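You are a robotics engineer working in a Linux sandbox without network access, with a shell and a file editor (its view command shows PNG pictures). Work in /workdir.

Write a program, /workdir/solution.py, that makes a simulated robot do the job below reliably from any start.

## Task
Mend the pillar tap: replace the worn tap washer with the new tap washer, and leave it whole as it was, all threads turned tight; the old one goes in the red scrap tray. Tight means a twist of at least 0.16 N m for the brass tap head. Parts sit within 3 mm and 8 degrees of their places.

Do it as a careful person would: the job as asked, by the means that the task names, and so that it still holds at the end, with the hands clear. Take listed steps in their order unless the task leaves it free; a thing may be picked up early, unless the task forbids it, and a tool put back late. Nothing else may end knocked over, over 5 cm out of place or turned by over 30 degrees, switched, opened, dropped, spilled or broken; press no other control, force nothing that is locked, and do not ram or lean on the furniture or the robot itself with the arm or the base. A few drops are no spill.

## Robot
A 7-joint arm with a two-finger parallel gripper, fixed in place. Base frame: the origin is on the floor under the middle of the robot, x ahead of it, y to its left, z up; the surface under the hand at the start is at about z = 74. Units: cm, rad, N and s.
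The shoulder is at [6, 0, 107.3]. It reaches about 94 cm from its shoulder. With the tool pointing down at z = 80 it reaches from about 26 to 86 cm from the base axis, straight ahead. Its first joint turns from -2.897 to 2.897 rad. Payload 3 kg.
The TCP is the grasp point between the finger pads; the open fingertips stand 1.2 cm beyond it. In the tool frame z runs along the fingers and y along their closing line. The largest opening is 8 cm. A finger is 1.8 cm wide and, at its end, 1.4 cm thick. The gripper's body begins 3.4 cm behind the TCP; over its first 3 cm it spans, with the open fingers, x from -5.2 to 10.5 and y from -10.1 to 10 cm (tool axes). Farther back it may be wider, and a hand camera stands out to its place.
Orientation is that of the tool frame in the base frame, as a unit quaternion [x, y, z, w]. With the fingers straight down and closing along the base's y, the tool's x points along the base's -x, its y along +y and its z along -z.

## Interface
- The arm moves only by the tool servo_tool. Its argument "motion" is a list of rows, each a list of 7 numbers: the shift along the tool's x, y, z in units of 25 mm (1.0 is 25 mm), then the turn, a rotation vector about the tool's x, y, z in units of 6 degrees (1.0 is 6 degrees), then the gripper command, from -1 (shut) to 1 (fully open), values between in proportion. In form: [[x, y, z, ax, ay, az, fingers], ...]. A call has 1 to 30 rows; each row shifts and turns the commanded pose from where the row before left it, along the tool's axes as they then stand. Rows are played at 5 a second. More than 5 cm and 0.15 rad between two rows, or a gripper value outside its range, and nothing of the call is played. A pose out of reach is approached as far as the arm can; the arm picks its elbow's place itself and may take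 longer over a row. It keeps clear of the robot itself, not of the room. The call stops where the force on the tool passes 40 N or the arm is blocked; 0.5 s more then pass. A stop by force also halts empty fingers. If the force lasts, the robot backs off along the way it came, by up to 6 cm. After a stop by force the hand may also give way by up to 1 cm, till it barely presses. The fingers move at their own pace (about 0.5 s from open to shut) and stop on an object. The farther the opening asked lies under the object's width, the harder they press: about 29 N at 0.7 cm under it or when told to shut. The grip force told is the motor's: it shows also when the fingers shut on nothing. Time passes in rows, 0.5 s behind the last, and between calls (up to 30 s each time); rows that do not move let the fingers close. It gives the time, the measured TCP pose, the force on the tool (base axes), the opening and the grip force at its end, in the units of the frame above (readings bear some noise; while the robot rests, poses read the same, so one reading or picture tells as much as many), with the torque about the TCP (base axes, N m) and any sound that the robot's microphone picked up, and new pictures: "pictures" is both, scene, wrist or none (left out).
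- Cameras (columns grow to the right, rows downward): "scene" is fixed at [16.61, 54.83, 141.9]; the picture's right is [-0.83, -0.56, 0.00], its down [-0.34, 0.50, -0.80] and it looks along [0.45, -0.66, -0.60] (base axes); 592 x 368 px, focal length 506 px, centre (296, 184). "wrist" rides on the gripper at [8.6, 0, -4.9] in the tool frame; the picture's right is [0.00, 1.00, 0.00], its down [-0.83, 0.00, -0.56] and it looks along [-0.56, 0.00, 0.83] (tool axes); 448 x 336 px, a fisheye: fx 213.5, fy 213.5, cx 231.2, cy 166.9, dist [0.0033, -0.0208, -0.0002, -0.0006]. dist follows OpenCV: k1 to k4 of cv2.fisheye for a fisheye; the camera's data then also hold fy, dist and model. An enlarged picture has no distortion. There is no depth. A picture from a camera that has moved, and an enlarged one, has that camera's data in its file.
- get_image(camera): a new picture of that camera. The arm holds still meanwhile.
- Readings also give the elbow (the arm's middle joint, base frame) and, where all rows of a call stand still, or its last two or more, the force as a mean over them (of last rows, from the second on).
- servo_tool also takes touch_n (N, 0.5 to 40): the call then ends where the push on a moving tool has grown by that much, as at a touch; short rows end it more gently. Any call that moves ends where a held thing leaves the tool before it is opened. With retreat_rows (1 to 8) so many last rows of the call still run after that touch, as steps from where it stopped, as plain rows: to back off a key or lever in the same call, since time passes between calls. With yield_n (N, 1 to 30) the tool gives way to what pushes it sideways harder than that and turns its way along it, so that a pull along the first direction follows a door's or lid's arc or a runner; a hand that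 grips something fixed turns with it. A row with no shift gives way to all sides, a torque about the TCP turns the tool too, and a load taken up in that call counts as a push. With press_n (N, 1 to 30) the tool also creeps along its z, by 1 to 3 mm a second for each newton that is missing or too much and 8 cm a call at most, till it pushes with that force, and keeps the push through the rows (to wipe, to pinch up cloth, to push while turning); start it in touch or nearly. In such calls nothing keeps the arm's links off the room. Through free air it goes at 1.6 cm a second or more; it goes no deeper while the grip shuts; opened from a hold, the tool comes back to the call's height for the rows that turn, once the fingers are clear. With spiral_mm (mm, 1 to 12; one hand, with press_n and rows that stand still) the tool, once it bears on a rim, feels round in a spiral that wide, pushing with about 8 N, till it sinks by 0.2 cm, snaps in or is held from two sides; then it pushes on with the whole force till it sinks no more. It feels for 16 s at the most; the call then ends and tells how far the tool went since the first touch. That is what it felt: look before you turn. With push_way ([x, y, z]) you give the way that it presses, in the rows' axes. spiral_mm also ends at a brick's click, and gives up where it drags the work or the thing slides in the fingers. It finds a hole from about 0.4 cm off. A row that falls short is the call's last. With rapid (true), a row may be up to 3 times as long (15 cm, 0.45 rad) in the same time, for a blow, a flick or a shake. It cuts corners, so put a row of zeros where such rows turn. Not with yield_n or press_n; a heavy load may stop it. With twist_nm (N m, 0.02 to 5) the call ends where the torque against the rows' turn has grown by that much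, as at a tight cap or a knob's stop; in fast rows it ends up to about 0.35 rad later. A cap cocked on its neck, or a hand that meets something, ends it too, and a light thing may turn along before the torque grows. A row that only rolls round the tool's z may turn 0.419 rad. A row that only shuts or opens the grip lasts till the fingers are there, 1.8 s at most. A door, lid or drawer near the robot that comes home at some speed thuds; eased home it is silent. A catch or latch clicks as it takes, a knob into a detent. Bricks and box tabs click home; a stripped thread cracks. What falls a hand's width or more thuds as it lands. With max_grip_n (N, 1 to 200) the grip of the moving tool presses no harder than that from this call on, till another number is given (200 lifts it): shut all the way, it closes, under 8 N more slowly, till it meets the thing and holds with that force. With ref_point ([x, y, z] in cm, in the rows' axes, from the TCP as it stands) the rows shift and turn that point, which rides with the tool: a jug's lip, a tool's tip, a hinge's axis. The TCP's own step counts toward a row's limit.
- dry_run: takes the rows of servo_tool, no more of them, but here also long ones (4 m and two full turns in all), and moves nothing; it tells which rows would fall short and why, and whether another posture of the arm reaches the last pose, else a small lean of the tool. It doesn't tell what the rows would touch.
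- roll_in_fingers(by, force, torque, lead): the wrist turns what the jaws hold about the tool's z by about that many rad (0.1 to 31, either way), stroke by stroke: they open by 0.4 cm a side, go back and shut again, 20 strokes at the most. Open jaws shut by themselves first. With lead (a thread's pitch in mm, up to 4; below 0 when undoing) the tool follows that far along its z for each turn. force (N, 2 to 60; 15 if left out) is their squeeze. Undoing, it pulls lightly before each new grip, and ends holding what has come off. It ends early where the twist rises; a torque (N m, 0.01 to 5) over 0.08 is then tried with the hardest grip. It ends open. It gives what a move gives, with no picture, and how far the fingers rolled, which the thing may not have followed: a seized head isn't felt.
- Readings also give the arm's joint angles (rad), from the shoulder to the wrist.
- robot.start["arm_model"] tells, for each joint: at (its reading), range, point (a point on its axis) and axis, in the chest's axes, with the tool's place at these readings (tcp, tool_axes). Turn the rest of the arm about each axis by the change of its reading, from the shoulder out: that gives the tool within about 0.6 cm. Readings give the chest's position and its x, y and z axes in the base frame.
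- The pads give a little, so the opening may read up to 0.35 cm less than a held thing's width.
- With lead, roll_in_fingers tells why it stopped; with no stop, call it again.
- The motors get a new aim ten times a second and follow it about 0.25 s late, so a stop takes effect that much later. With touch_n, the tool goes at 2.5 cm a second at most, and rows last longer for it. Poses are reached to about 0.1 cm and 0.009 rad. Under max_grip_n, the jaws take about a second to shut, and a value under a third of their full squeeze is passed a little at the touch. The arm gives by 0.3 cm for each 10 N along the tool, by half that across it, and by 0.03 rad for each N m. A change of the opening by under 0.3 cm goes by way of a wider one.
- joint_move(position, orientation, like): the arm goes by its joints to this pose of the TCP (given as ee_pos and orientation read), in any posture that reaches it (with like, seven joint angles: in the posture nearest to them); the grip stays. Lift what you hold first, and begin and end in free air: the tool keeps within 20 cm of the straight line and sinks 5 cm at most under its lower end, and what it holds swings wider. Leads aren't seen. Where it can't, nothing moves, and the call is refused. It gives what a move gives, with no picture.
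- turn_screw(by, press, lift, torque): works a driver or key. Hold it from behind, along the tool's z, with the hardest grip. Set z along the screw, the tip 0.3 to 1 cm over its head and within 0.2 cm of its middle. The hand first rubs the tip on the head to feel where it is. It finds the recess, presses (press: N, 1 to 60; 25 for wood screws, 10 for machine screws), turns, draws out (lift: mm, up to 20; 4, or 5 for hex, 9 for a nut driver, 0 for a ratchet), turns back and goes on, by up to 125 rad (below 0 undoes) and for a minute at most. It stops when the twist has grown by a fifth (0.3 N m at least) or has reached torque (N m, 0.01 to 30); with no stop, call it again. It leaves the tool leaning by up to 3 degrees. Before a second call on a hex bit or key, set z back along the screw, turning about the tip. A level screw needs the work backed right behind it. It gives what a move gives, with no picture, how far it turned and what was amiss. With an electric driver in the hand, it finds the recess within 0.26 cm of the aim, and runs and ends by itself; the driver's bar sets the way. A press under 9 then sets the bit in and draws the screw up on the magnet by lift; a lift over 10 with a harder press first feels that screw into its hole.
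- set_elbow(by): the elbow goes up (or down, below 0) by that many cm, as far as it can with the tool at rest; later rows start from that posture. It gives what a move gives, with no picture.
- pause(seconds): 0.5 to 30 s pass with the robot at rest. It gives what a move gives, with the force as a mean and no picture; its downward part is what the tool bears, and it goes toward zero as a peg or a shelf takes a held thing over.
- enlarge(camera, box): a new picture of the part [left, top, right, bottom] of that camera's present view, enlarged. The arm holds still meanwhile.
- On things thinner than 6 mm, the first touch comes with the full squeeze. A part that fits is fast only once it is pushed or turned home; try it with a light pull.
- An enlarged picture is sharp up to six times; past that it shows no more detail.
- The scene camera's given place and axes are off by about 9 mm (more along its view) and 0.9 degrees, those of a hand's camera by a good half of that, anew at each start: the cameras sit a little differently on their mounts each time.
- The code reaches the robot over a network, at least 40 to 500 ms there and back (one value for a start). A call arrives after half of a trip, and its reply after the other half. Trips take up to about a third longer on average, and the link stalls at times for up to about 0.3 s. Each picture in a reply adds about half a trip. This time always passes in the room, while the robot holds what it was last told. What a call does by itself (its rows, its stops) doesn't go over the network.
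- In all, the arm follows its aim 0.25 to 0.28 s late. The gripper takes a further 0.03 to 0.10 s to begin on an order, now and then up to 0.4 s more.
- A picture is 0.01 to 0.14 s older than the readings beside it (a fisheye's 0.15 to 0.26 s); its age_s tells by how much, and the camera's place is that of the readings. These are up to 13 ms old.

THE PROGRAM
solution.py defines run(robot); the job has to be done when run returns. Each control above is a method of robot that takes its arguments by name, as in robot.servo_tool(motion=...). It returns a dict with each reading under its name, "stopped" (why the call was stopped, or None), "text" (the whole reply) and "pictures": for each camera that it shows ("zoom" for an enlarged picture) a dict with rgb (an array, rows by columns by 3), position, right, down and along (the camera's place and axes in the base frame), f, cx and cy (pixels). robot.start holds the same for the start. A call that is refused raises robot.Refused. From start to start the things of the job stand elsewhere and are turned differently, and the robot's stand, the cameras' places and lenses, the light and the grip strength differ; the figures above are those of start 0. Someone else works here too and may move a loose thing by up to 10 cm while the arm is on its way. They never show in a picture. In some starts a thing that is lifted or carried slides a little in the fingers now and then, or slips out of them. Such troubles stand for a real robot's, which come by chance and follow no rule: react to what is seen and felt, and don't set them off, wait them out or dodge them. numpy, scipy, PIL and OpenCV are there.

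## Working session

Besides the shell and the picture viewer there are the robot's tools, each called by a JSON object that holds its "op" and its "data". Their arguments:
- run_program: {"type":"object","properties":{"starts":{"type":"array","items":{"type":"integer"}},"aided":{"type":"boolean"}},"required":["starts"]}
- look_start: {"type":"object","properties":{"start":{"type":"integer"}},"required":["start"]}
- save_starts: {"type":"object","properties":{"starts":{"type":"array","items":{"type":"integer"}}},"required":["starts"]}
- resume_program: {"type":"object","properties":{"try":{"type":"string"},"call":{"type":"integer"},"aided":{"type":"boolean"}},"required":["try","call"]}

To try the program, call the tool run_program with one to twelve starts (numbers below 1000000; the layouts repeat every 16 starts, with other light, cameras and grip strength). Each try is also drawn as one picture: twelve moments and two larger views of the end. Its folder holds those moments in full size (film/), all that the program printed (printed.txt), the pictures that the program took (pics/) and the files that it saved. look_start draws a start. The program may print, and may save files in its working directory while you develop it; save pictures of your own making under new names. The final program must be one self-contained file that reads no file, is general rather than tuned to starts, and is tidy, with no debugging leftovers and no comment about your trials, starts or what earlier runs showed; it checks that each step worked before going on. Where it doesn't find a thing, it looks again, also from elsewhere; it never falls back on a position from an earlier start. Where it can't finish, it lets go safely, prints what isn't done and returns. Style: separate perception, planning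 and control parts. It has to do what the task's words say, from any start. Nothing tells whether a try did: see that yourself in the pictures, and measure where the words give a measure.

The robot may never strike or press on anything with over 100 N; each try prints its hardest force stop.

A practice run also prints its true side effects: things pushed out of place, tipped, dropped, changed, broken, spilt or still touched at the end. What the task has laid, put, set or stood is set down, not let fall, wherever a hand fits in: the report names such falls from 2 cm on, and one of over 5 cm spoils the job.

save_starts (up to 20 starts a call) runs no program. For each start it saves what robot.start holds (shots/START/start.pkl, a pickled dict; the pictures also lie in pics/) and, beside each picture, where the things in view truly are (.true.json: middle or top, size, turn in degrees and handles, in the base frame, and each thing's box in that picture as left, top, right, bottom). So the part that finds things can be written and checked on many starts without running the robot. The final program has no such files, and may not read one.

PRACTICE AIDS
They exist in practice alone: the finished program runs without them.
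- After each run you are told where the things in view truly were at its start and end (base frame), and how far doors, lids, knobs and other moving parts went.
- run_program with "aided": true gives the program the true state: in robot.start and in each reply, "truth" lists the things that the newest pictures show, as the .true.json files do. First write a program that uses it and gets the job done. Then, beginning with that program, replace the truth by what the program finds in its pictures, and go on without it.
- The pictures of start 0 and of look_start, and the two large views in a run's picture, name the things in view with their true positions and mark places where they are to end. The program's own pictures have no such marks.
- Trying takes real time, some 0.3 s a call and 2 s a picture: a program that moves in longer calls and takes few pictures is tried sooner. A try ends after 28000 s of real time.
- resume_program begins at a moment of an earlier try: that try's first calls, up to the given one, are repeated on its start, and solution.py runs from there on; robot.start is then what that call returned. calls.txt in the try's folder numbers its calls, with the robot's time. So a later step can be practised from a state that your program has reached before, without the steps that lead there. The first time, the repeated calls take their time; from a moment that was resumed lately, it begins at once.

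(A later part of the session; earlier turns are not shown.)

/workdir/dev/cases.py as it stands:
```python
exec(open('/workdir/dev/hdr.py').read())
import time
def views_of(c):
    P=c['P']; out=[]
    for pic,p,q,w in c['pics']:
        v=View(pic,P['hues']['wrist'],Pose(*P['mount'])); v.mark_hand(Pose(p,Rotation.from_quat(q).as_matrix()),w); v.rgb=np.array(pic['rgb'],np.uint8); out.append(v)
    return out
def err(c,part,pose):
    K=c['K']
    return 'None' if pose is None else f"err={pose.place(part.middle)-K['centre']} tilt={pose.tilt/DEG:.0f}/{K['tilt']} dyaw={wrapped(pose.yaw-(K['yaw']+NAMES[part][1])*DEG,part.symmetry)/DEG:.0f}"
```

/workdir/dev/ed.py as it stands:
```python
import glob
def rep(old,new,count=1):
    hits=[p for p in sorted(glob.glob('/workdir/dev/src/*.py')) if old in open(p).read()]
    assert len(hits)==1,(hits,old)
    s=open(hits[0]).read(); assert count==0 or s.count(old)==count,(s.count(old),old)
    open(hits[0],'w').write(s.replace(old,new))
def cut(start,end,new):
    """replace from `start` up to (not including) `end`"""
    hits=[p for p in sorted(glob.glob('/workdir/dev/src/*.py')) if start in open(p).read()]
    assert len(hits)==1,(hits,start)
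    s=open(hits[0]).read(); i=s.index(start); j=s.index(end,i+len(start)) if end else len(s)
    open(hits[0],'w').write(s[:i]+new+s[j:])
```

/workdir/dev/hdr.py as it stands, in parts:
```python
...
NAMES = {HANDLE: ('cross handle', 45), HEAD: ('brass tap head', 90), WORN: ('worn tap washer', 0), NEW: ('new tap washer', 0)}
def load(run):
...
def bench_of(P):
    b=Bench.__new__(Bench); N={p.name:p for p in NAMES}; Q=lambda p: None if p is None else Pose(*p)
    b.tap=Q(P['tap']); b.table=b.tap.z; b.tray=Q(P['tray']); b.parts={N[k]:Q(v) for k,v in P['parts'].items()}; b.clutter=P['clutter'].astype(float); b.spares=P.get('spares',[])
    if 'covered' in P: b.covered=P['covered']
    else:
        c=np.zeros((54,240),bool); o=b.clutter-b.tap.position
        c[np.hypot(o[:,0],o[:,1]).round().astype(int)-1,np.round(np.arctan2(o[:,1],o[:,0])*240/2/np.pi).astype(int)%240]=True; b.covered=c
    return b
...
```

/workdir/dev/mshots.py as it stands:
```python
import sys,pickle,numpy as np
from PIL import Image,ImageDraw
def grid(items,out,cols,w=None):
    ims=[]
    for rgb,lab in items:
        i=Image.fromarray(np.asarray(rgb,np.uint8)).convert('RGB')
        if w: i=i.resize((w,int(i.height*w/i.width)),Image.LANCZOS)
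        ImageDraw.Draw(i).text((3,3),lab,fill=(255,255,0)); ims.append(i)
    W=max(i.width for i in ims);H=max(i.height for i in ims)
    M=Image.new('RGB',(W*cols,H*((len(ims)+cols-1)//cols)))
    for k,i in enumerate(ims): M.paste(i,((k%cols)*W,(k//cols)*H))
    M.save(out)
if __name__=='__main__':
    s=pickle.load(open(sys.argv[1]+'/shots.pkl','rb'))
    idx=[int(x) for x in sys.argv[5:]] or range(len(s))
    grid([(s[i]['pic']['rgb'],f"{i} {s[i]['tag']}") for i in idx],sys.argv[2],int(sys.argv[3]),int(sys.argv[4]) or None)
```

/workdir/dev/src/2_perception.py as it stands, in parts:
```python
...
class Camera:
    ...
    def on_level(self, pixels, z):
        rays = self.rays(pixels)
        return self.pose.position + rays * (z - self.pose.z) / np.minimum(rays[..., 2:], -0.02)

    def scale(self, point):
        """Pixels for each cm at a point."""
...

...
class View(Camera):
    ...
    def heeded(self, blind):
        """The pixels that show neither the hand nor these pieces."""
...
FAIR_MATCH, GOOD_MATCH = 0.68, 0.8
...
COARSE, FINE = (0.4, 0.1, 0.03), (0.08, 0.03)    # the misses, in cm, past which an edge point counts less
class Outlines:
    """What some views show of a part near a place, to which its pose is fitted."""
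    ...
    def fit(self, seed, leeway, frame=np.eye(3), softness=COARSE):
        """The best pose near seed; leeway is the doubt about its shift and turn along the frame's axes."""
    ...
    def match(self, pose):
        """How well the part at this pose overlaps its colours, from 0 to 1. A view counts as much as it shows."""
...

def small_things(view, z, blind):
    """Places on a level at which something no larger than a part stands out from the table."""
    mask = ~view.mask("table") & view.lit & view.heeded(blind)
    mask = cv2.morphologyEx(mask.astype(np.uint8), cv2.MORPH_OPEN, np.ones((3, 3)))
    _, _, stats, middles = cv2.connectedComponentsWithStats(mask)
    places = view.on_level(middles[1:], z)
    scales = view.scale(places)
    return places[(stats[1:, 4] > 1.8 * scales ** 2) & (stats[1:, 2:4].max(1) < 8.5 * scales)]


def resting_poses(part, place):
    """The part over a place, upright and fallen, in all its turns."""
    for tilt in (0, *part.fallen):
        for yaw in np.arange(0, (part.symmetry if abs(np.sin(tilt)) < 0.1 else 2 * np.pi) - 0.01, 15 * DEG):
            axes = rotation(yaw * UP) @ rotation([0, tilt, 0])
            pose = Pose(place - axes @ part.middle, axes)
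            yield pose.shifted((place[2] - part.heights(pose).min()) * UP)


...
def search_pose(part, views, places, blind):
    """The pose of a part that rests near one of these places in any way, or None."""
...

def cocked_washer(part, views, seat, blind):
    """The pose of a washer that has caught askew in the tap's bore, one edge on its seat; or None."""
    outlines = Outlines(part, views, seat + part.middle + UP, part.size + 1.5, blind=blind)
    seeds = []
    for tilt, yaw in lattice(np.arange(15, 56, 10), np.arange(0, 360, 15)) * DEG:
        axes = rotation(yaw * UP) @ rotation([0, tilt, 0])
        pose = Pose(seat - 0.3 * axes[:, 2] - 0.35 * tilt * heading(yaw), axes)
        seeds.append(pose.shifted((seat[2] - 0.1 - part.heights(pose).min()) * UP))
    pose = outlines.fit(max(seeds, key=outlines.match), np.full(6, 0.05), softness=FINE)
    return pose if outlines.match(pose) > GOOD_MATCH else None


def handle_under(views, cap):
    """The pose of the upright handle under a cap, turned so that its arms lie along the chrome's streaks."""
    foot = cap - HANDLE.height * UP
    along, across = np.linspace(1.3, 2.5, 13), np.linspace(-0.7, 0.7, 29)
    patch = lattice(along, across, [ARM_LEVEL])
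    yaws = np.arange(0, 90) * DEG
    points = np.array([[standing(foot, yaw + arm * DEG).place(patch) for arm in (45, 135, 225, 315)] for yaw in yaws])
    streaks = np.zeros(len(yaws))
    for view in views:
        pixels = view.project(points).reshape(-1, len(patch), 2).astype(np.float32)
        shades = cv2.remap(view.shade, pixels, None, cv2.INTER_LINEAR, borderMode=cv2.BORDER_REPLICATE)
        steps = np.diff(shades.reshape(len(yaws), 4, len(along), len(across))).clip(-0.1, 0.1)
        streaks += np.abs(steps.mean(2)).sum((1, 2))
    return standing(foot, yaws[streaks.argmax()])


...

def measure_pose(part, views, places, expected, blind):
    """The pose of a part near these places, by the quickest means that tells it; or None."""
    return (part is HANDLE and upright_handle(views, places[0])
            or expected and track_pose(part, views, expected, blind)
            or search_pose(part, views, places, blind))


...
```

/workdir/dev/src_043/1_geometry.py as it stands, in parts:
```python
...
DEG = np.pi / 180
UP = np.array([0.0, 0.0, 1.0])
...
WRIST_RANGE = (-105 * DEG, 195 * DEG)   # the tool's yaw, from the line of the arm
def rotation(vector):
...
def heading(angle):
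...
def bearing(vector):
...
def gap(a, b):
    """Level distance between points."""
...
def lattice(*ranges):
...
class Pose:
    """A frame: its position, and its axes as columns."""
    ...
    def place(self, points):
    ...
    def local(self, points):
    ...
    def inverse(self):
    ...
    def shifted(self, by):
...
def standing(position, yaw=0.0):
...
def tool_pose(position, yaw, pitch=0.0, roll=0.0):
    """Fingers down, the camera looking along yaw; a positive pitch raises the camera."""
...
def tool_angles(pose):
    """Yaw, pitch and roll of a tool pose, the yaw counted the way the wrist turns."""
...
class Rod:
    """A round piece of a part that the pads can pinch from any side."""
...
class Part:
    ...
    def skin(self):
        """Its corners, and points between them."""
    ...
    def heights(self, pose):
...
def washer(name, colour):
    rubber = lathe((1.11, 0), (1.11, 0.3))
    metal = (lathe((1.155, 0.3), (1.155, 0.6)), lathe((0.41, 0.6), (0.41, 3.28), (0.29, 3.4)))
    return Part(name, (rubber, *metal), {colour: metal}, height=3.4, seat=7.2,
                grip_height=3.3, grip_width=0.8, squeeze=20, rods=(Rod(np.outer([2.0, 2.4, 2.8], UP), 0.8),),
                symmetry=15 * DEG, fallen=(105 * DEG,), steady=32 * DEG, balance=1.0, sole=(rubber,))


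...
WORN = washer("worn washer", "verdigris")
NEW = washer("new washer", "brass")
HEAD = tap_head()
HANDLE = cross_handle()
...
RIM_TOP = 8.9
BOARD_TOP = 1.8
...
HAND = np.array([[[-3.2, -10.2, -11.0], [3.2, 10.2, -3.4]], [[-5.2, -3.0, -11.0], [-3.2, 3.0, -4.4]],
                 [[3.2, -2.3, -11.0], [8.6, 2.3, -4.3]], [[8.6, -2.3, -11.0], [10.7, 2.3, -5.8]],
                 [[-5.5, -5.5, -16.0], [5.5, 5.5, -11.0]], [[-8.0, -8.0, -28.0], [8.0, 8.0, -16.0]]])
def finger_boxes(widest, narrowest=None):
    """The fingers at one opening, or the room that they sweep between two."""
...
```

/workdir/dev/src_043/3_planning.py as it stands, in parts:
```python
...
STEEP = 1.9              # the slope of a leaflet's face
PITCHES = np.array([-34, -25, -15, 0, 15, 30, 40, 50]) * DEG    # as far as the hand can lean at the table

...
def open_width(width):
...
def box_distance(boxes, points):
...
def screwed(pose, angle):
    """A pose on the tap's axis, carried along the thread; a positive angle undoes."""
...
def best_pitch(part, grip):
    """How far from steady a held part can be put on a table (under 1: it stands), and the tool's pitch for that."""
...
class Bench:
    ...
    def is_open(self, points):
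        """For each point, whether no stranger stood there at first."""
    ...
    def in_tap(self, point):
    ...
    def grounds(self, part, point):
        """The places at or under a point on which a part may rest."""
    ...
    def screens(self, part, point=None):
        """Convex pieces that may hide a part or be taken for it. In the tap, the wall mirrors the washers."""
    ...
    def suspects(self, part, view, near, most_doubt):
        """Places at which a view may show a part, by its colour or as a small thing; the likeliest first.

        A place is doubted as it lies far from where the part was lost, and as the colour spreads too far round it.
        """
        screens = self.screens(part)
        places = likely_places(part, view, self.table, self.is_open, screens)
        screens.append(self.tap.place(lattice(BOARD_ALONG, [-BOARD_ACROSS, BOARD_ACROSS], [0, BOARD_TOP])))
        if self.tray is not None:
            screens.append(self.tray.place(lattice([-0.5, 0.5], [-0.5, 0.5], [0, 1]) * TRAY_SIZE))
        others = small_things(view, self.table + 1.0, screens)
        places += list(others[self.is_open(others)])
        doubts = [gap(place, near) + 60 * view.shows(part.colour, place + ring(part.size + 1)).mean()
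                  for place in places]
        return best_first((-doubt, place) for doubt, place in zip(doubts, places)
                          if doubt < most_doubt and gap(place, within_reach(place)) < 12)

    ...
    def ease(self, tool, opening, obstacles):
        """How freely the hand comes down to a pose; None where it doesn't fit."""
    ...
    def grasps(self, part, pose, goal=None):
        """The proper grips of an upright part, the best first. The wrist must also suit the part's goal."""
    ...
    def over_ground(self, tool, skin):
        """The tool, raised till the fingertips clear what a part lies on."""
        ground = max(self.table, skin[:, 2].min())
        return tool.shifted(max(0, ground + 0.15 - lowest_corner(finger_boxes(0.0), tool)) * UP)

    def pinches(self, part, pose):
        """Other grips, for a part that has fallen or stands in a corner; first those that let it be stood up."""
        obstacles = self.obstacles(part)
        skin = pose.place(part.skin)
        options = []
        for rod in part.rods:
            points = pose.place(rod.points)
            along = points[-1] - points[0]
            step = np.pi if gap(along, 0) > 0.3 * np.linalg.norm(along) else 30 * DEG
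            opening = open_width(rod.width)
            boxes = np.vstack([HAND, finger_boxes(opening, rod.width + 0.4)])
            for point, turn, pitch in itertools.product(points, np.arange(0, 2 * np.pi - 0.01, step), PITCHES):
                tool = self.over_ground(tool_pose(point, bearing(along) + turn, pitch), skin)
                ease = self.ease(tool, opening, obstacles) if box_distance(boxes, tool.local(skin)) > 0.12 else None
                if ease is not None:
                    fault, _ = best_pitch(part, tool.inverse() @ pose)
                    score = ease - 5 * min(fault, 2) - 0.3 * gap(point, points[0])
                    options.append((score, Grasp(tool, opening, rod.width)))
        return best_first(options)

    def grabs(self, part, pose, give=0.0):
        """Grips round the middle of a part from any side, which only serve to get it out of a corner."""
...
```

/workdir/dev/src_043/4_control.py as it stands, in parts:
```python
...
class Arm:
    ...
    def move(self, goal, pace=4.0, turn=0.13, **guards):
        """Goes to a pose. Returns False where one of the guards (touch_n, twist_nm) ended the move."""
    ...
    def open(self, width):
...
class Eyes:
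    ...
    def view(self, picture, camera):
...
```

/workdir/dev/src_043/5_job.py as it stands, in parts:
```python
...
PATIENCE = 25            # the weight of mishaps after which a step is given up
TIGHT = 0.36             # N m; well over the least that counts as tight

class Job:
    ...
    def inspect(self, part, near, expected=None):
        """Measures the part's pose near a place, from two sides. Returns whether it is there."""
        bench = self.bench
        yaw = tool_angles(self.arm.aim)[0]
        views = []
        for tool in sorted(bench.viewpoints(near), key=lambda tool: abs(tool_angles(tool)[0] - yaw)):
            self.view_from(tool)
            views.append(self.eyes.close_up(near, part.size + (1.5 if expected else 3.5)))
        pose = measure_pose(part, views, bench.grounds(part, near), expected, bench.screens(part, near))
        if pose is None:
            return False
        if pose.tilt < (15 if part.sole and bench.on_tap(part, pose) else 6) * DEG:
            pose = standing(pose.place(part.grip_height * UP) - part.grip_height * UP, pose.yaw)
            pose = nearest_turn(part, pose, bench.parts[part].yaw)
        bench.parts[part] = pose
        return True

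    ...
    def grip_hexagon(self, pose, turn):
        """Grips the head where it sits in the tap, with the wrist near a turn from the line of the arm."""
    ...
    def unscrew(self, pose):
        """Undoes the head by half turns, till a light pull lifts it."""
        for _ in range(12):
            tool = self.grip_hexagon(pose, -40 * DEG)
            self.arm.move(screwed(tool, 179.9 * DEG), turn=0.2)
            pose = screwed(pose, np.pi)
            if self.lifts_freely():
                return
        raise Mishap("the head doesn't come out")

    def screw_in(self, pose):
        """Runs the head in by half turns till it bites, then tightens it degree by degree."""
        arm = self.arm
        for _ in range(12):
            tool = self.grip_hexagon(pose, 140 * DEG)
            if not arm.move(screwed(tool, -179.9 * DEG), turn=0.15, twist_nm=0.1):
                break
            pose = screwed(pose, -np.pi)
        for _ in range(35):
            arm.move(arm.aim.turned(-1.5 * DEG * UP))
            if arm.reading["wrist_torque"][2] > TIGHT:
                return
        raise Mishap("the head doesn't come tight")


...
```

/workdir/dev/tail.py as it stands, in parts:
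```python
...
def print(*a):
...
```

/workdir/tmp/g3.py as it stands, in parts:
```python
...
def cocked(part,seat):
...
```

View /workdir/tmp/o.png

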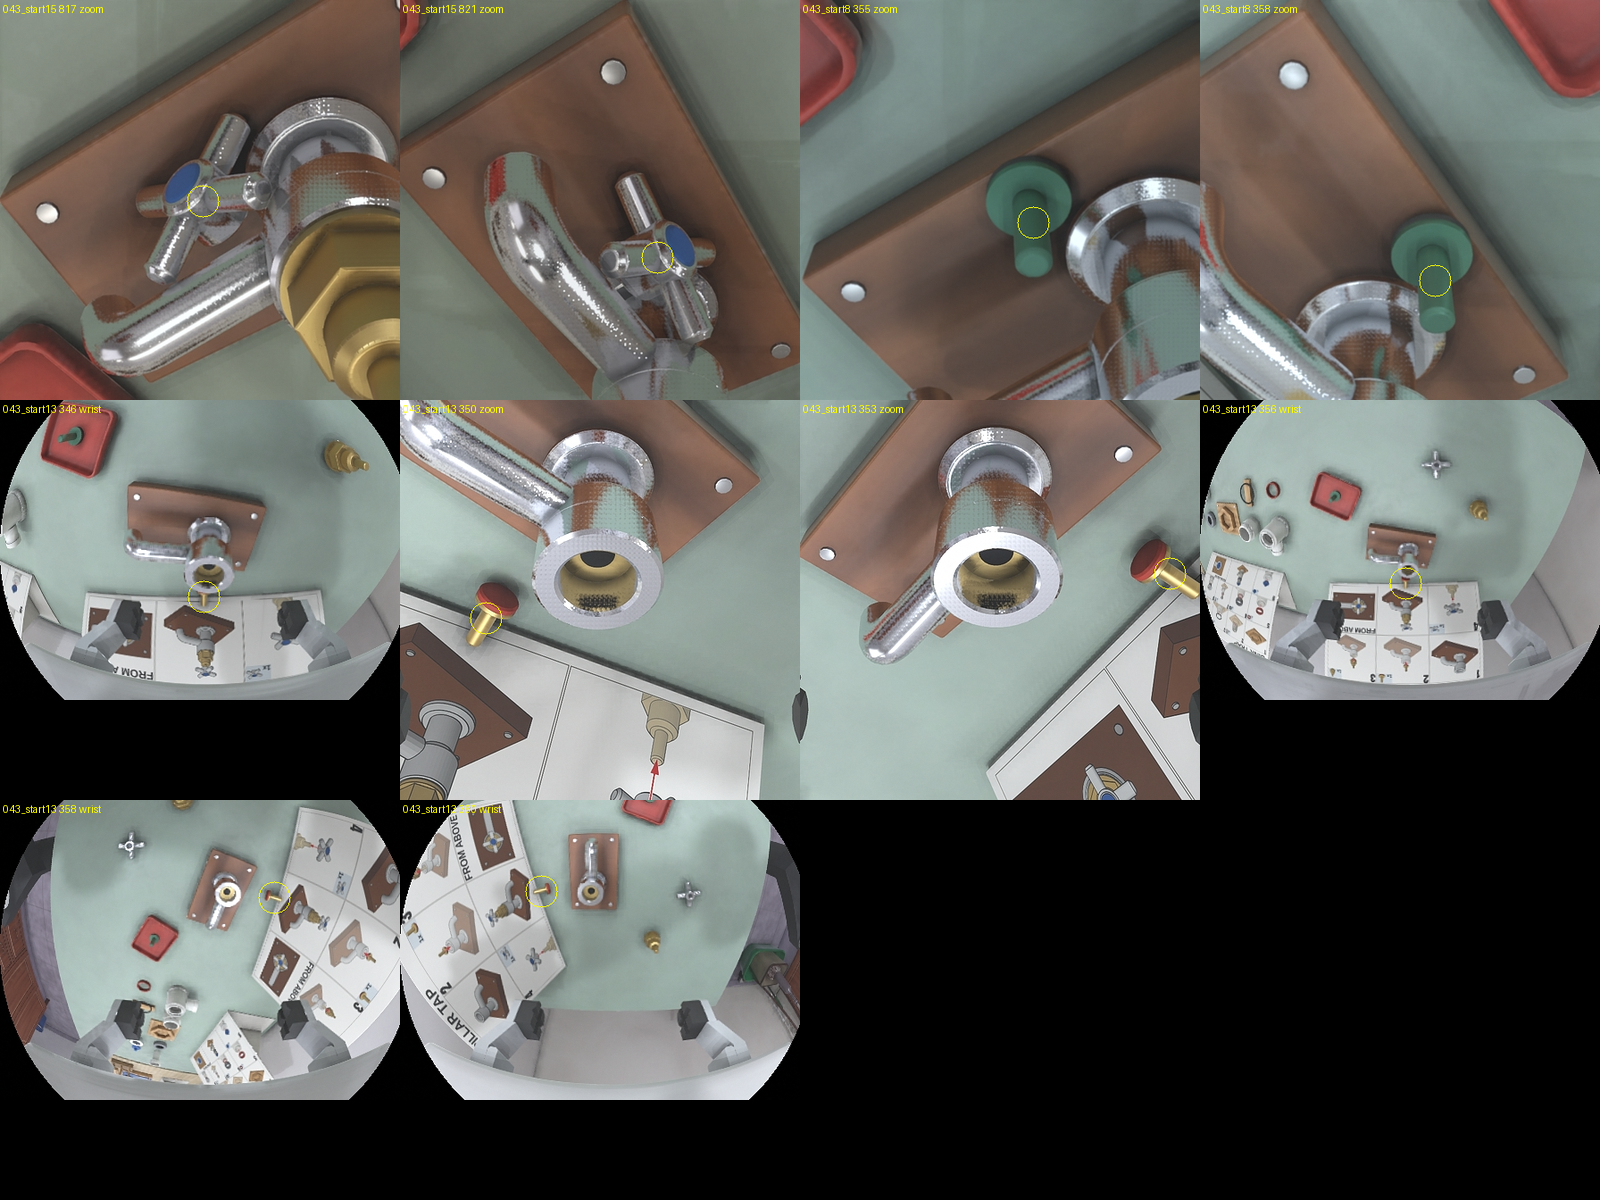

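```bash
cd /workdir
cat > tmp/e2.py <<'E'
import sys; sys.path.insert(0,'dev')
from ed import *
cut('def cocked_washer(','def handle_under','''def washer_in_bore(part, views, seat, blind):
    """The pose of a washer in the tap's bore, flat on its seat or caught askew on one edge; or None."""
    outlines = Outlines(part, views, seat + part.middle + UP, part.size + 1.5, blind=blind)
    seeds = [standing(seat)]
    for tilt, yaw in lattice(np.arange(15, 56, 10), np.arange(0, 360, 15)) * DEG:
        axes = rotation(yaw * UP) @ rotation([0, tilt, 0])
        pose = Pose(seat - 0.3 * axes[:, 2] - 0.35 * tilt * heading(yaw), axes)
        seeds.append(pose.shifted((seat[2] - 0.1 - part.heights(pose).min()) * UP))
    pose = outlines.fit(max(seeds, key=outlines.match), np.full(6, 0.05), softness=FINE)
    return pose if outlines.match(pose) > GOOD_MATCH else None


''')
rep('def measure_pose(part, views, places, expected, blind):','def measure_pose(part, views, places, expected, blind, in_tap):')
rep('''            or search_pose(part, views, places, blind))''','''            or in_tap and part.sole and washer_in_bore(part, views, places[0], blind)
            or search_pose(part, views, places, blind))''')
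rep('''        pose = measure_pose(part, views, bench.grounds(part, near), expected, bench.screens(part, near))
''','''        places, screens = bench.grounds(part, near), bench.screens(part, near)
        pose = measure_pose(part, views, places, expected, screens, bench.in_tap(near))
''')
rep('''        """The tool, raised till the fingertips clear what a part lies on."""
        ground = max(self.table, skin[:, 2].min())
''','''        """The tool, raised till the fingertips clear what a part lies on or in."""
        ground = max(self.table + RIM_TOP * self.in_tap(skin.mean(0)), skin[:, 2].min())
''')
rep('''        """Undoes the head by half turns, till a light pull lifts it."""
        for _ in range(12):
            tool = self.grip_hexagon(pose, -40 * DEG)
            self.arm.move(screwed(tool, 179.9 * DEG), turn=0.2)
            pose = screwed(pose, np.pi)
''','''        """Undoes the head by half turns, drawing it up a little so that it rises off the thread's end."""
        for _ in range(12):
            tool = self.grip_hexagon(pose, -40 * DEG).shifted(0.2 * UP)
            self.arm.move(tool)
            self.arm.move(screwed(tool, STROKE), turn=0.2)
            pose = screwed(pose, STROKE)
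''')
rep('''screwed(tool, -179.9 * DEG)''','''screwed(tool, -STROKE)''')
rep('''pose = screwed(pose, -np.pi)''','''pose = screwed(pose, -STROKE)''')
rep('''TIGHT = 0.36 ''','''STROKE = 183 * DEG       # of the wrist on the head
TIGHT = 0.36 ''')
E
python tmp/e2.py; cat dev/mc3.py; cat > tmp/g6.py <<'E'
exec(open('dev/cases.py').read())
N={p.name:p for p in NAMES}
for c in pickle.load(open('tmp/cocked.pkl','rb')):
    part=N[c['part']]; b=bench_of(c['P']); V=views_of(c); seat=b.tap.position+part.seat*UP; near=seat+part.middle
    for ex in (None,standing(seat)):
        t=time.time(); pose=measure_pose(part,V,b.grounds(part,near),ex,b.screens(part,near),True); print(c['run'],err(c,part,pose),'%.1f'%(time.time()-t))
    t=time.time(); G=b.pinches(part,pose); print('   ',len(G),'%.1fs'%(time.time()-t))
    for g in G[:3]: print('      ',pose.local(g.tool.position),g.tool.z-b.table,tool_angles(g.tool)/DEG,np.array(best_pitch(part,g.tool.inverse()@pose))/[1,DEG])
E
python tmp/g6.py
```

```text
exec(open('/workdir/dev/hdr.py').read())
from multiprocessing import Pool
import time
runs=sorted(glob.glob('runs/042_start*'))
def grabs(self, part, pose, give, pitches, step, offs):
    cl=self.clutter; c=cl-1.9*give*UP; self.clutter=c[c[:,2]>self.table]; obstacles=self.obstacles(part); self.clutter=cl
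    obstacles=obstacles[gap(obstacles,pose.position)<20].astype(np.float32)
    skin = pose.place(part.skin); n=0
    for yaw, pitch, off in itertools.product(np.arange(0, 360, step) * DEG, pitches, offs):
        tool = self.over_ground(tool_pose(pose.place(part.balance * UP)+off*heading(yaw), yaw, pitch), skin)
        ahead, across, _ = standing(tool.position, yaw).local(skin).T
        passed = across[abs(ahead) < 1.3 + 3 * abs(np.sin(pitch))]
        tool = tool.shifted((passed.min() + passed.max()) / 2 * heading(yaw + np.pi / 2))
        opening = open_width(np.ptp(passed))
        if box_distance(HAND[:4],tool.local(obstacles[::3]))<0.3: continue
        ease = self.ease(tool, opening, obstacles) if box_distance(HAND, tool.local(skin)) > 0.3 else None
        if ease is not None: return True
    return False
FP=np.array([-34,-25,-15,-8,0,8,15,22,30,40,50])*DEG
def one(seed):
    rng=np.random.default_rng(seed); run=runs[seed%12]
    b=bench_of(pickle.load(open(run+'/points.pkl','rb'))[-1]); part=[HANDLE,HANDLE,HEAD,NEW][seed//12%4]
    b.parts={k:v for k,v in b.parts.items() if k is not part and k is not HANDLE and (part is HANDLE or k is not HEAD)}
    for _ in range(200):
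        al,ac=rng.uniform(-12,16),rng.uniform(2,14); place=b.tap.place([al,ac,0])
        if b.over_board(place[None],-0.5)[0]: place=place+BOARD_TOP*UP
        axes=rotation(rng.uniform(0,7)*UP)@rotation([0,rng.choice([0,part.fallen[0]]),0]); pose=Pose(place-axes@part.middle,axes); pose=pose.shifted((place[2]-part.heights(pose).min())*UP)
        pts=pose.place(part.skin); ob=b.obstacles(part)
        if place[2]==b.table and b.over_board(pts).any(): continue
        if (gap(pts,b.tap.position)<2.4).any(): continue
        if gap(b.clutter,place).min()>part.size*0.6 and gap(b.clutter,place).min()<8: break
    now=bool(b.grasps(part,pose) or b.pinches(part,pose) or b.grabs(part,pose))
    r=[now]
    for a in ((0,FP,7.5,[0]),(1.5,PITCHES,15,[0]),(1.5,FP,7.5,[0]),(3,PITCHES,15,[0]),(3,FP,7.5,[0])): r.append(now or grabs(b,part,pose,*a))
    return part.name,al,ac,r
cv2.setNumThreads(1)
with Pool(2) as p: R=p.map(one,range(96))
for n in ('handle','tap head','new washer'): print(n,np.mean([r[3] for r in R if r[0]==n],0))
for r in sorted(R,key=lambda r:r[1]):
    if not r[3][0]: print(r[0],'%.1f %.1f'%r[1:3],np.array(r[3],int))
043_start4 err=[0.02 0.08 0.02] tilt=47/47 dyaw=0 0.8
043_start4 err=[0.02 0.08 0.02] tilt=47/47 dyaw=0 1.1
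    21 0.3s
       [-0.83  0.04  2.78] 10.442048132139163 [100.39  15.    -0.  ] [  0.03 -32.5 ]
       [-0.43  0.02  3.2 ] 10.442048132139163 [100.39  15.    -0.  ] [  0.03 -32.5 ]
       [-0.63  0.03  2.99] 10.442048132139163 [100.39  15.    -0.  ] [  0.03 -32.5 ]
043_start5 err=[ 0.11 -0.02  0.02] tilt=34/33 dyaw=-6 0.9
043_start5 err=[ 0.11 -0.02  0.02] tilt=34/33 dyaw=-6 1.1
    47 0.8s
       [-0.47  0.04  2.69] 10.250000000000014 [128.21   0.     0.  ] [  0.02 -35.  ]
       [-0.47  0.04  2.69] 10.250000000000014 [-51.79   0.     0.  ] [ 0.02 35.  ]
       [-0.28  0.03  2.82] 10.250000000000014 [128.21   0.     0.  ] [  0.02 -35.  ]
043_start6 err=[-0.07 -0.11  0.19] tilt=42/46 dyaw=0 0.8
043_start6 err=[-0.07 -0.11  0.19] tilt=42/46 dyaw=0 1.2
    48 0.7s
       [-0.58  0.    2.64] 10.250000000000014 [0.78 0.   0.  ] [ 0.  42.5]
       [-0.38  0.    2.82] 10.250000000000014 [0.78 0.   0.  ] [ 0.  42.5]
       [-0.19  0.    3.  ] 10.250000000000014 [0.78 0.   0.  ] [ 0.  42.5]
043_start9 err=[-0.02 -0.03  0.08] tilt=28/28 dyaw=2 0.8
043_start9 err=[-0.02 -0.03  0.08] tilt=28/28 dyaw=2 0.9
    21 0.5s
       [-0.47  0.03  2.89] 10.442048132139163 [116.16  15.     0.  ] [  0.01 -12.5 ]
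       [-0.38  0.02  2.72] 10.250000000000014 [116.16   0.     0.  ] [  0.01 -27.5 ]
       [-0.21  0.01  2.81] 10.250000000000014 [116.16   0.     0.  ] [  0.01 -27.5 ]
043_start12 err=[ 0.07 -0.06  0.03] tilt=41/40 dyaw=-4 0.7
043_start12 err=[ 0.07 -0.06  0.03] tilt=41/40 dyaw=-4 1.2
    21 0.3s
       [-0.75 -0.02  2.85] 10.539230484541335 [123.24  30.     0.  ] [  0.03 -12.5 ]
       [-0.69 -0.02  2.78] 10.442048132139163 [123.24  15.     0.  ] [  0.03 -27.5 ]
       [-0.29 -0.01  3.13] 10.442048132139163 [123.24  15.     0.  ] [  0.03 -27.5 ]
```

```bash
cd /workdir && cat > dev/mc4.py <<'E'
exec(open('/workdir/dev/hdr.py').read())
from multiprocessing import Pool
import time,dataclasses
runs=sorted(glob.glob('runs/042_start*'))
def feasible(self,part,pose,rods,step0,pitches,lim):
    obstacles=self.obstacles(part,2.5); obstacles=obstacles[gap(obstacles,pose.position)<22]; skin=pose.place(part.skin)
    global wrist_allows
    def wrist_allows(tool):
        way = bearing(tool.position)
        return WRIST_RANGE[0] <= tool_angles(tool)[0] - way <= WRIST_RANGE[1] and tool.axes[:, 2] @ heading(way) < lim
    for rod in rods:
        points=pose.place(rod.points); along=points[-1]-points[0]
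        step = np.pi if gap(along, 0) > 0.3 * np.linalg.norm(along) else step0 * DEG
        opening = open_width(rod.width); boxes = np.vstack([HAND, finger_boxes(opening, rod.width + 0.4)])
        for point, turn, pitch in itertools.product(points[::-1], np.arange(0, 2 * np.pi - 0.01, step), pitches):
            tool = self.over_ground(tool_pose(point, bearing(along) + turn, pitch), skin)
            if box_distance(boxes, tool.local(skin)) > 0.12 and self.ease(tool, opening, obstacles) is not None: return True
    return False
FP=np.array([-34,-25,-15,0,15,23,30,40,50])*DEG
def one(seed):
    rng=np.random.default_rng(seed); run=runs[seed%12]
    b=bench_of(pickle.load(open(run+'/points.pkl','rb'))[-1]); part=[HANDLE,NEW,HEAD,NEW][seed//12%4]
    b.parts={k:v for k,v in b.parts.items() if k is not part and k is not HANDLE and (part is HANDLE or k is not HEAD)}
    if part is not HEAD and part is not HANDLE: b.parts={}
    for _ in range(500):
        al,ac=rng.uniform(-5,9),rng.uniform(-4,4); place=b.tap.place([al,ac,BOARD_TOP])
        axes=rotation(rng.uniform(0,7)*UP)@rotation([0,rng.choice([0,part.fallen[0]]),0]); pose=Pose(place-axes@part.middle,axes); pose=pose.shifted((place[2]-part.heights(pose).min())*UP)
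        pts=pose.place(part.skin)
        if (gap(pts,b.tap.position)<2.4).any(): continue
        if part is HEAD and pose.tilt<.1 and abs(ac)<2 and al>0: continue
        break
    P=PITCHES; feasible(b,part,pose,(),30,P,.45)
    now=bool(b.grasps(part,pose) or feasible(b,part,pose,part.rods,30,P,.45) or b.grabs(part,pose,2.5))
    more=part.rods if part is not NEW else (Rod(np.outer([2.0,2.4,2.8,3.3,3.8],UP),.8),)
    r=[now]
    for a in ((part.rods,15,FP,.45),(more,30,P,.45),(more,15,FP,.45),(more,15,FP,.6)): r.append(now or feasible(b,part,pose,*a))
    return part.name,al,ac,pose.tilt/DEG,r
cv2.setNumThreads(1)
with Pool(2) as p: R=p.map(one,range(96))
for n in ('handle','tap head','new washer'): print(n,np.mean([r[4] for r in R if r[0]==n],0))
for r in sorted(R,key=lambda r:(r[0],r[1])):
    if not r[4][0]: print(r[0],'%.1f %.1f tilt %.0f'%r[1:4],np.array(r[4],int))
E
time timeout 560 python dev/mc4.py
```

```text
handle [0.75 0.75 0.75 0.75 0.79]
tap head [0.5 0.5 0.5 0.5 0.5]
new washer [0.21 0.23 0.35 0.4  0.42]
handle 2.2 3.6 tilt 180 [0 0 0 0 0]
handle 5.3 3.7 tilt 0 [0 0 0 0 0]
handle 5.4 -1.6 tilt 180 [0 0 0 0 0]
handle 6.0 2.7 tilt 0 [0 0 0 0 0]
handle 6.4 0.4 tilt 180 [0 0 0 0 0]
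handle 7.2 -0.9 tilt 180 [0 0 0 0 1]
new washer -1.5 3.6 tilt 0 [0 0 1 1 1]
new washer 1.1 4.0 tilt 105 [0 0 0 0 0]
new washer 1.7 2.5 tilt 105 [0 0 0 0 0]
new washer 1.8 2.8 tilt 105 [0 0 0 0 0]
new washer 2.8 3.9 tilt 105 [0 0 0 0 0]
new washer 3.0 2.3 tilt 105 [0 0 0 0 0]
new washer 3.1 2.2 tilt 0 [0 0 0 0 0]
new washer 3.1 2.3 tilt 0 [0 0 0 0 0]
new washer 3.4 -3.4 tilt 0 [0 0 1 1 1]
new washer 3.5 2.0 tilt 0 [0 0 0 0 0]
new washer 3.6 -2.6 tilt 0 [0 0 0 0 0]
new washer 3.7 -3.8 tilt 0 [0 1 1 1 1]
new washer 4.1 -3.6 tilt 0 [0 0 1 1 1]
new washer 4.3 -3.0 tilt 105 [0 0 0 0 0]
new washer 4.6 0.1 tilt 0 [0 0 0 0 0]
new washer 4.7 2.5 tilt 0 [0 0 0 1 1]
new washer 4.7 1.1 tilt 105 [0 0 1 1 1]
new washer 4.7 -3.0 tilt 0 [0 0 0 1 1]
new washer 4.9 1.3 tilt 105 [0 0 0 0 0]
new washer 5.2 1.5 tilt 0 [0 0 0 0 0]
new washer 5.2 3.2 tilt 105 [0 0 0 0 0]
new washer 5.4 -0.3 tilt 105 [0 0 0 0 0]
new washer 5.4 2.0 tilt 0 [0 0 0 0 0]
new washer 5.8 -0.5 tilt 0 [0 0 0 0 0]
new washer 5.9 0.8 tilt 0 [0 0 0 0 0]
new washer 6.6 -1.1 tilt 0 [0 0 0 0 0]
new washer 6.8 1.8 tilt 105 [0 0 0 0 0]
new washer 6.8 -2.7 tilt 105 [0 0 1 1 1]
new washer 7.1 0.4 tilt 105 [0 0 0 0 0]
new washer 7.1 2.8 tilt 105 [0 0 0 0 0]
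new washer 7.4 -1.6 tilt 105 [0 0 0 0 0]
new washer 7.7 -2.3 tilt 105 [0 0 0 0 1]
new washer 7.9 1.5 tilt 105 [0 0 1 1 1]
new washer 8.1 -3.7 tilt 105 [0 0 0 0 0]
new washer 8.2 0.8 tilt 0 [0 0 0 0 0]
new washer 8.2 0.2 tilt 0 [0 0 0 0 0]
new washer 8.6 0.5 tilt 0 [0 0 0 0 0]
new washer 8.8 0.3 tilt 0 [0 0 0 0 0]
tap head 4.8 -1.5 tilt 103 [0 0 0 0 0]
tap head 5.0 -0.7 tilt 103 [0 0 0 0 0]
tap head 5.8 -2.9 tilt 103 [0 0 0 0 0]
tap head 6.0 2.9 tilt 103 [0 0 0 0 0]
tap head 6.0 0.4 tilt 103 [0 0 0 0 0]
tap head 6.2 0.8 tilt 103 [0 0 0 0 0]
tap head 6.4 0.4 tilt 103 [0 0 0 0 0]
tap head 6.9 3.1 tilt 103 [0 0 0 0 0]
tap head 7.2 -2.1 tilt 0 [0 0 0 0 0]
tap head 7.5 0.2 tilt 103 [0 0 0 0 0]
tap head 8.1 2.0 tilt 103 [0 0 0 0 0]
tap head 9.0 2.8 tilt 103 [0 0 0 0 0]
real	2m5.220s
user	3m35.135s
sys	0m0.255s
```

```bash
cd /workdir && cat dev/slips.py; python dev/slips.py 028 030 031 032 041 2>&1 | cut -c1-200; python - <<'E'
import pickle
s=pickle.load(open('/workdir/shots/0/start.pkl','rb')); print(s['arm_model'])
E
```

```text
import glob,re,sys,pickle,numpy as np
np.set_printoptions(precision=1,suppress=True)
for d in sorted(sum((glob.glob(f'runs/{r}_start*') for r in sys.argv[1:]),[])):
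    L=open(d+'/log.txt').read().split('\n')
    try: tap=pickle.load(open(d+'/points.pkl','rb'))[-1]['tap']
    except Exception: continue
    loc=lambda p:(np.array(p)-tap[0])@tap[1]
    for i,l in enumerate(L):
        if l.startswith('SAY') and 'slipped' in l:
            mv=[x for x in L[max(0,i-8):i] if ' p=[' in x][-2:]
            P=[np.array(re.search(r'p=\[(.*?)\]',x)[1].split(),float) for x in mv]
            nx=next((x for x in L[i:] if x.startswith('EST') and 'None' not in x),'')
            m=re.search(r'EST. (.*?) at call \d+ \[(.*?)\].*tilt=(\S+)',nx)
            print(d[5:],l[20:34],loc(P[0]),'->',loc(P[1]),'stop' if 'left the' in mv[-1] else '    ','|',m and (m[1],str(loc(np.array(m[2].split(),float))),m[3]))
028_start18 take the handl [-0.1 -0.1 17.7] -> [ -1.7 -15.6  17.8]      | None
028_start22 push the handl [ -4.4 -23.    3. ] -> [ -4.6 -22.8   5.7] stop | ('handle', '[ -4.3 -22.8  -0.1]', '0.9/0')
028_start24 push the handl [ -6.8 -15.7   3.1] -> [ -6.7 -15.7  16.3] stop | ('handle', '[ -6.6 -15.9  -0. ]', '1.4/0')
030_start30 screw the head [-16.6  -5.8   4.6] -> [-16.7  -5.9  15.9] stop | ('tap head', '[-15.9  -1.4   2. ]', '103.4/103')
030_start32 take the head  [-0.1  0.  15.8] -> [19.9 -4.1 16. ] stop | ('tap head', '[13.5 -6.1  2. ]', '102.3/103')
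030_start34 take the handl [-0.  -0.2 17.9] -> [ -1.2 -15.7  17.8] stop | ('handle', '[ -9.1 -10.6   1.7]', '178.9/180')
030_start39 take the head  [ 0.1  0.  15.9] -> [22.  -6.2 16. ]      | ('tap head', '[19.2 -3.9  2.2]', '106.6/103')
030_start39 screw the head [ 24.6 -20.8   4.6] -> [ 24.8 -20.9  16. ] stop | ('tap head', '[ 24.8 -20.4  -0. ]', '0.3/0')
030_start39 push the handl [-18.1  -5.9   1.6] -> [-18.   -6.1   3.1]      | ('handle', '[-17.8  -6.2   0. ]', '1.6/0')
030_start39 push the handl [-17.9  -6.2   3. ] -> [-17.8  -6.   14.5] stop | ('handle', '[-23.3  -5.1  -0. ]', '1.3/0')
031_start30 take the handl [  4.4 -15.4  17.6] -> [  4.4 -15.3   8.4]      | ('handle', '[  3.5 -15.1   0. ]', '1.0/0')
031_start30 put the new wa [ -8.4 -16.   14.5] -> [-0.5 -1.2 14.5] stop | ('new washer', '[ -2.4 -12.8   1.3]', '107.9/105')
031_start30 screw the head [-16.6  -5.7   4.7] -> [-16.7  -5.7  16.2] stop | ('tap head', '[-16.5  -5.6  -0. ]', '0.5/0')
031_start40 take the handl [ 0.  -0.  17.7] -> [ -6.8 -15.8  17.8] stop | ('handle', '[-11.5   4.5  -0. ]', '0.6/0')
031_start40 put the new wa [-15.8  -4.4   3.2] -> [-15.8  -4.5   3.4] stop | ('new washer', '[-14.8  -5.5   1.3]', '107.5/104')
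031_start40 put the new wa [-19.6 -19.8   4.9] -> [-19.5 -19.8  14.7] stop | ('new washer', '[-12.9 -18.    1.3]', '108.0/105')
031_start40 put the new wa [-15.6 -18.4  10. ] -> [-19.7 -19.2  10. ] stop | ('new washer', '[-19.  -18.1   1.4]', '110.4/105')
031_start43 push the handl [  1.8 -15.6   1.6] -> [  1.8 -15.5   3.2]      | ('handle', '[  2.  -15.3   0. ]', '0.8/0')
031_start43 push the handl [  2.  -15.2   3.1] -> [  2.  -15.3  18.4]      | ('handle', '[ 17.9 -18.9   0. ]', '0.4/0')
031_start45 put the new wa [ 7.6 -8.2  4.8] -> [ 7.5 -7.9 14.8] stop | ('new washer', '[ 10.7 -10.6   0. ]', '0.2/0')
031_start46 take the head  [-0.   0.  15.7] -> [-10.3  -3.1  15.8] stop | ('tap head', '[-25.1  -3.5   2. ]', '103.4/103')
031_start46 put the new wa [ -9.  -15.6   3.4] -> [ -9.  -15.7   4.8] stop | ('new washer', '[ -9.2 -15.7  -0. ]', '0.4/0')
031_start46 put the new wa [ -9.1 -15.7   4.7] -> [ -9.1 -15.7  14.7] stop | ('new washer', '[  1.8 -12.1   0. ]', '0.4/0')
031_start49 take the handl [  0.4 -16.1  17.9] -> [  0.4 -16.1   8.7]      | ('handle', '[ 22.4 -40.    0.5]', '59.1/0')
031_start49 screw the head [  0.6 -16.    4.6] -> [  0.7 -16.2  16.3]      | ('tap head', '[  0.2 -16.8  -0. ]', '0.5/0')
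031_start49 screw the head [  0.1 -16.9  16.2] -> [ 0.2 -0.3 16.1] stop | ('tap head', '[  6.6 -11.6   2.1]', '105.3/103')
031_start49 screw the head [ 10.5 -13.2   3.3] -> [ 10.4 -13.   11.3]      | ('tap head', '[ 6.7 -9.3  2. ]', '104.5/103')
031_start50 push the handl [ -1.1 -15.6   3.2] -> [ -1.1 -15.7  18.3]      | ('handle', '[ -7.6 -15.2   1.8]', '179.1/180')
032_start40 take the head  [-21.5 -12.3  10.7] -> [-21.5 -12.3   7. ] stop | ('tap head', '[-24.7  -5.6   0.7]', '43.6/45')
032_start40 put the new wa [-10.5  -3.7   4.9] -> [-10.4  -3.8  14.6] stop | ('new washer', '[-8.7 -5.1  1.3]', '108.5/105')
032_start40 put the new wa [-22.1 -17.8   4.4] -> [-22.2 -17.8   4. ] stop | ('new washer', '[-21.8 -18.7   1.4]', '107.7/105')
032_start40 screw the head [-23.9  -2.5  11.6] -> [-24.   -2.6  11.5] stop | ('tap head', '[-17.7   1.5   2. ]', '103.0/103')
032_start40 screw the head [-18.4  -3.1   1.6] -> [-18.4  -3.1   3.3]      | ('tap head', '[-14.3  -0.5   2. ]', '102.3/103')
032_start40 screw the head [-28.5 -16.5   4.6] -> [-28.5 -16.3  16.3] stop | ('tap head', '[-29.  -16.1  -0. ]', '0.2/0')
032_start49 take the head  [-0.  -0.1 15.8] -> [-13.6 -16.4  15.8] stop | ('tap head', '[-13.  -15.8  -0. ]', '0.5/0')
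032_start49 put the new wa [-4.4 -9.3  4.8] -> [-4.3 -9.5 15. ] stop | ('new washer', '[-6.3 -9.2  1.4]', '108.5/105')
032_start49 put the new wa [-18.8  -1.4   3.2] -> [-18.8  -1.7  10.1] stop | ('new washer', '[-17.1   1.5   1.4]', '108.2/105')
032_start49 put the new wa [-15.6  -1.   10. ] -> [-20.3  -5.7  10.1] stop | ('new washer', '[-7.4 -5.4  1.4]', '113.1/105')
032_start49 put the new wa [-22.1  -7.3   4.9] -> [-22.1  -7.3  14.7] stop | ('new washer', '[-24.7  -6.8   1.4]', '108.2/105')
032_start51 take the handl [ 0.  -0.  17.7] -> [ -6.8 -24.3  17.6]      | ('handle', '[ -7.8 -13.2   1.8]', '178.3/180')
032_start51 push the handl [-10.1 -14.1   3. ] -> [-10.1 -14.2  12. ] stop | ('handle', '[ -9.5 -15.9   1.8]', '179.2/180')
032_start51 push the handl [ -6.9 -16.1   3.1] -> [ -7.  -16.2  17.3] stop | ('handle', '[ -8.5 -16.6  -0. ]', '0.0/0')
032_start56 screw the head [-21.6 -12.3  16.3] -> [-10.5  -6.1  16.2] stop | ('tap head', '[-15.  -15.    2.1]', '104.7/103')
032_start56 screw the head [-13.1 -14.    8.8] -> [-13.1 -13.9   9.2] stop | ('tap head', '[-20.9 -13.2   2. ]', '103.6/103')
032_start56 screw the head [-27.  -17.8   4.6] -> [-27.  -17.7  16.2] stop | ('tap head', '[-26.9 -18.    1. ]', '53.0/54')
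032_start58 take the head  [ 0.1 -0.  14.5] -> [ 0.1  0.  15.8] stop | ('tap head', '[ -0.3 -33.5   2.1]', '104.1/103')
032_start58 screw the head [ -4.5 -31.3  16.1] -> [ -2.2 -15.3  16.3] stop | ('tap head', '[  3.8 -18.6   2. ]', '103.0/103')
032_start58 push the handl [ -4.1 -15.6   1.6] -> [ -4.1 -15.5   3.2] stop | ('handle', '[ -4.5 -15.4   0. ]', '0.0/0')
041_start136 take the head  [-0.1 -0.  15.8] -> [-10.3  -6.5  15.6] stop | None
041_start138 put the new wa [-15.4  -8.5   3.3] -> [-15.5  -8.5   4.9]      | None
041_start139 screw the head [-15.  -13.6  18.9] -> [-15.  -13.5  11.5]      | None
041_start139 push the handl [ -0.6 -15.7   3.1] -> [ -0.7 -15.7  18.3] stop | None
041_start139 push the handl [-12.  -9.   3.] -> [-12.  -9.  12.] stop | None
041_start140 screw the head [-12.2 -16.2   4.6] -> [-12.2 -16.2  16.3] stop | None
041_start143 take the head  [ 0.   0.1 15.8] -> [ 0. -0. 16.] stop | None
041_start143 push the handl [ -1.1 -15.7   3.1] -> [ -1.3 -15.7  18.1] stop | None
041_start143 push the handl [  4.  -18.8  11.5] -> [  3.  -18.2  11.5] stop | None
041_start145 push the handl [  0.6 -16.    3.1] -> [  0.6 -15.9  16.8] stop | None
{'at': [-0.16825, -0.60336, -0.01641, 2.59513, -0.01012, 1.15017, -0.17785], 'range': [[-2.86234, 2.86234], [-1.72788, 1.72788], [-2.86234, 2.86234], [0.10472, 3.03687], [-2.86234, 2.86234], [-0.57596, 3.12414], [-3.64774, 2.07694]], 'point': [[6.0, 0.0, 0.0], [6.0, 0.0, 0.0], [-11.68, 3.0, 26.02], [-5.01, 1.73, 30.7], [32.8, -5.14, 22.54], [32.8, -5.14, 22.54], [41.45, -6.69, 11.84]], 'axis': [[0.0, 0.0, 1.0], [0.1675, 0.9859, 0.0], [-0.5595, 0.095, 0.8234], [0.1807, 0.9835, 0.0093], [0.8984, -0.1612, -0.4085], [0.1766, 0.9843, 0.0], [-0.0002, 0.0001, -1.0]], 'slides': [False, False, False, False, False, False, False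], 'tcp': [41.45, -6.69, 1.84], 'tool_axes': [[-1.0, -0.0002, 0.0002], [-0.0002, 1.0, 0.0001], [-0.0002, 0.0001, -1.0]]}
```

```bash
cd /workdir && cat > tmp/e3.py <<'E'
import sys; sys.path.insert(0,'dev')
from ed import *
rep('np.outer([2.0, 2.4, 2.8], UP)','np.outer([2.0, 2.4, 2.8, 3.3], UP)')
rep('''np.linalg.norm(along) else 30 * DEG''','''np.linalg.norm(along) else 15 * DEG''')
rep('[-34, -25, -15, 0, 15, 30, 40, 50]','[-34, -25, -15, 0, 15, 23, 30, 40, 50]')
cut('def small_things(','def resting_poses','''def small_things(view, table, allowed, blind):
    """Allowed places just over the table at which something no larger than a part stands out from it."""
    mask = ~view.mask("table") & view.lit & view.heeded(blind)
    mask[mask] = allowed(view.on_level(np.argwhere(mask)[:, ::-1], table))
    mask = cv2.morphologyEx(mask.astype(np.uint8), cv2.MORPH_OPEN, np.ones((3, 3)))
    _, _, stats, middles = cv2.connectedComponentsWithStats(mask)
    places = view.on_level(middles[1:], table + 1.0)
    scales = view.scale(places)
    return list(places[(stats[1:, 4] > 1.8 * scales ** 2) & (stats[1:, 2:4].max(1) < 8.5 * scales)])


''')
rep('''        others = small_things(view, self.table + 1.0, screens)
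        places += list(others[self.is_open(others)])
''','''        places += small_things(view, self.table, self.is_open, screens)
''')
E
python tmp/e3.py; cat > tmp/g7.py <<'E'
exec(open('dev/hdr.py').read())
import re
N={p.name:p for p in NAMES}
def old_small(view, table, allowed, blind):
    mask = ~view.mask("table") & view.lit & view.heeded(blind)
    mask = cv2.morphologyEx(mask.astype(np.uint8), cv2.MORPH_OPEN, np.ones((3, 3)))
    _, _, stats, middles = cv2.connectedComponentsWithStats(mask)
    places = view.on_level(middles[1:], table+1)
    scales = view.scale(places)
    p=places[(stats[1:, 4] > 1.8 * scales ** 2) & (stats[1:, 2:4].max(1) < 8.5 * scales)]
    return list(p[allowed(p)])
new_small=small_things
for run,lo,hi,part in (('043_start13',343,405,NEW),('043_start4',480,528,NEW),('043_start9',213,267,WORN),('043_start11',343,405,HANDLE)):
    S,P=load(run); PP=pickle.load(open(f'runs/{run}/points.pkl','rb')); b=bench_of([p for p in PP if p['call']<=lo+3][-1])
    b.parts[part]=standing(b.tap.position+(part.seat+1)*UP); near=b.tap.position; print(run)
    for turn,s in enumerate(s for s in S if lo<=s['call']<=hi and 'zoom' not in s['tag']):
        K=np.array(S[-1]['K'][NAMES[part][0]]['centre']); out=[]
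        for small_things in (old_small,new_small):
            out.append([(tuple(b.tap.local(p)[:2].round().astype(int).tolist()),'HIT'*int(gap(p,K)<3.5)) for p in b.suspects(part,s['view'],near,35+6*turn)])
        print(' ',s['tag'],*[' '.join(f'{a}{h}' for a,h in o)+'   |' for o in out])
E
python tmp/g7.py
```

```text
043_start13
  346 wrist    |    |
  356 wrist    | (36, 9) (39, 2) (41, 5)   |
  358 wrist    | (-1, 10)HIT (38, 0)   |
  360 wrist    | (-1, 10)HIT   |
  362 wrist    | (36, 9) (41, 5)   |
  364 wrist    | (-1, 10)HIT (38, 0)   |
  366 wrist    | (-1, 10)HIT   |
  368 wrist    | (39, 9) (48, 8)   |
  372 wrist    | (-1, 9)HIT (38, 9) (42, 7)   |
  376 wrist    |    |
  378 wrist    | (35, 9) (46, 7)   |
  380 wrist    | (34, 8)   |
  382 wrist    | (0, 9)HIT (33, 7) (45, 6)   |
  383 scene (-7, 0) (11, -8) (42, -8)   | (-7, 0) (-2, 9)HIT (11, -8) (35, 9) (42, 6)   |
043_start4
  480 wrist    |    |
  492 wrist    | (37, 9)   |
  494 wrist    | (39, 0)   |
  496 wrist    |    |
  498 wrist    | (36, 9)   |
  500 wrist    | (39, 0)   |
  502 wrist    |    |
  504 wrist    | (39, 9) (47, 7)   |
  506 wrist    | (39, 10) (44, 7)   |
  508 wrist    |    |
  510 wrist    | (36, 10) (47, 7)   |
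  512 wrist    | (35, 9)   |
  514 wrist    | (33, 7) (45, 6)   |
  515 scene (0, -10) (-3, -31) (-3, -31) (40, -9)   | (0, -10) (28, -1) (30, -11) (32, 6) (-3, -31) (-3, -31) (39, 0) (40, -9) (47, -3)   |
043_start9
  222 wrist    |    |
  224 wrist    | (32, 21) (39, 0)   |
  226 wrist    |    |
  228 wrist    | (37, 9) (42, 6)   |
  230 wrist    | (32, 21) (39, 0)   |
  234 wrist    |    |
  236 wrist    |    |
  240 wrist    | (32, 20) (38, 0) (40, 9) (43, 7)   |
  244 wrist    |    |
  246 wrist    | (36, 9) (46, 7)   |
  250 wrist    | (34, 8)   |
  252 wrist    | (33, 7) (46, 6)   |
  253 scene (-2, 6) (13, -7)   | (-2, 6) (13, -7) (38, 9) (42, 7)   |
043_start11
  348 wrist    |    |
  350 wrist    |    |
  362 wrist    |    |
  364 wrist (36, 9)   | (36, 9) (36, 9)   |
  375 wrist (14, 15)   | (14, 15) (39, -1)   |
  387 wrist    |    |
  389 wrist (35, 9) (40, 9)   | (35, 9) (40, 9) (47, 7)   |
```

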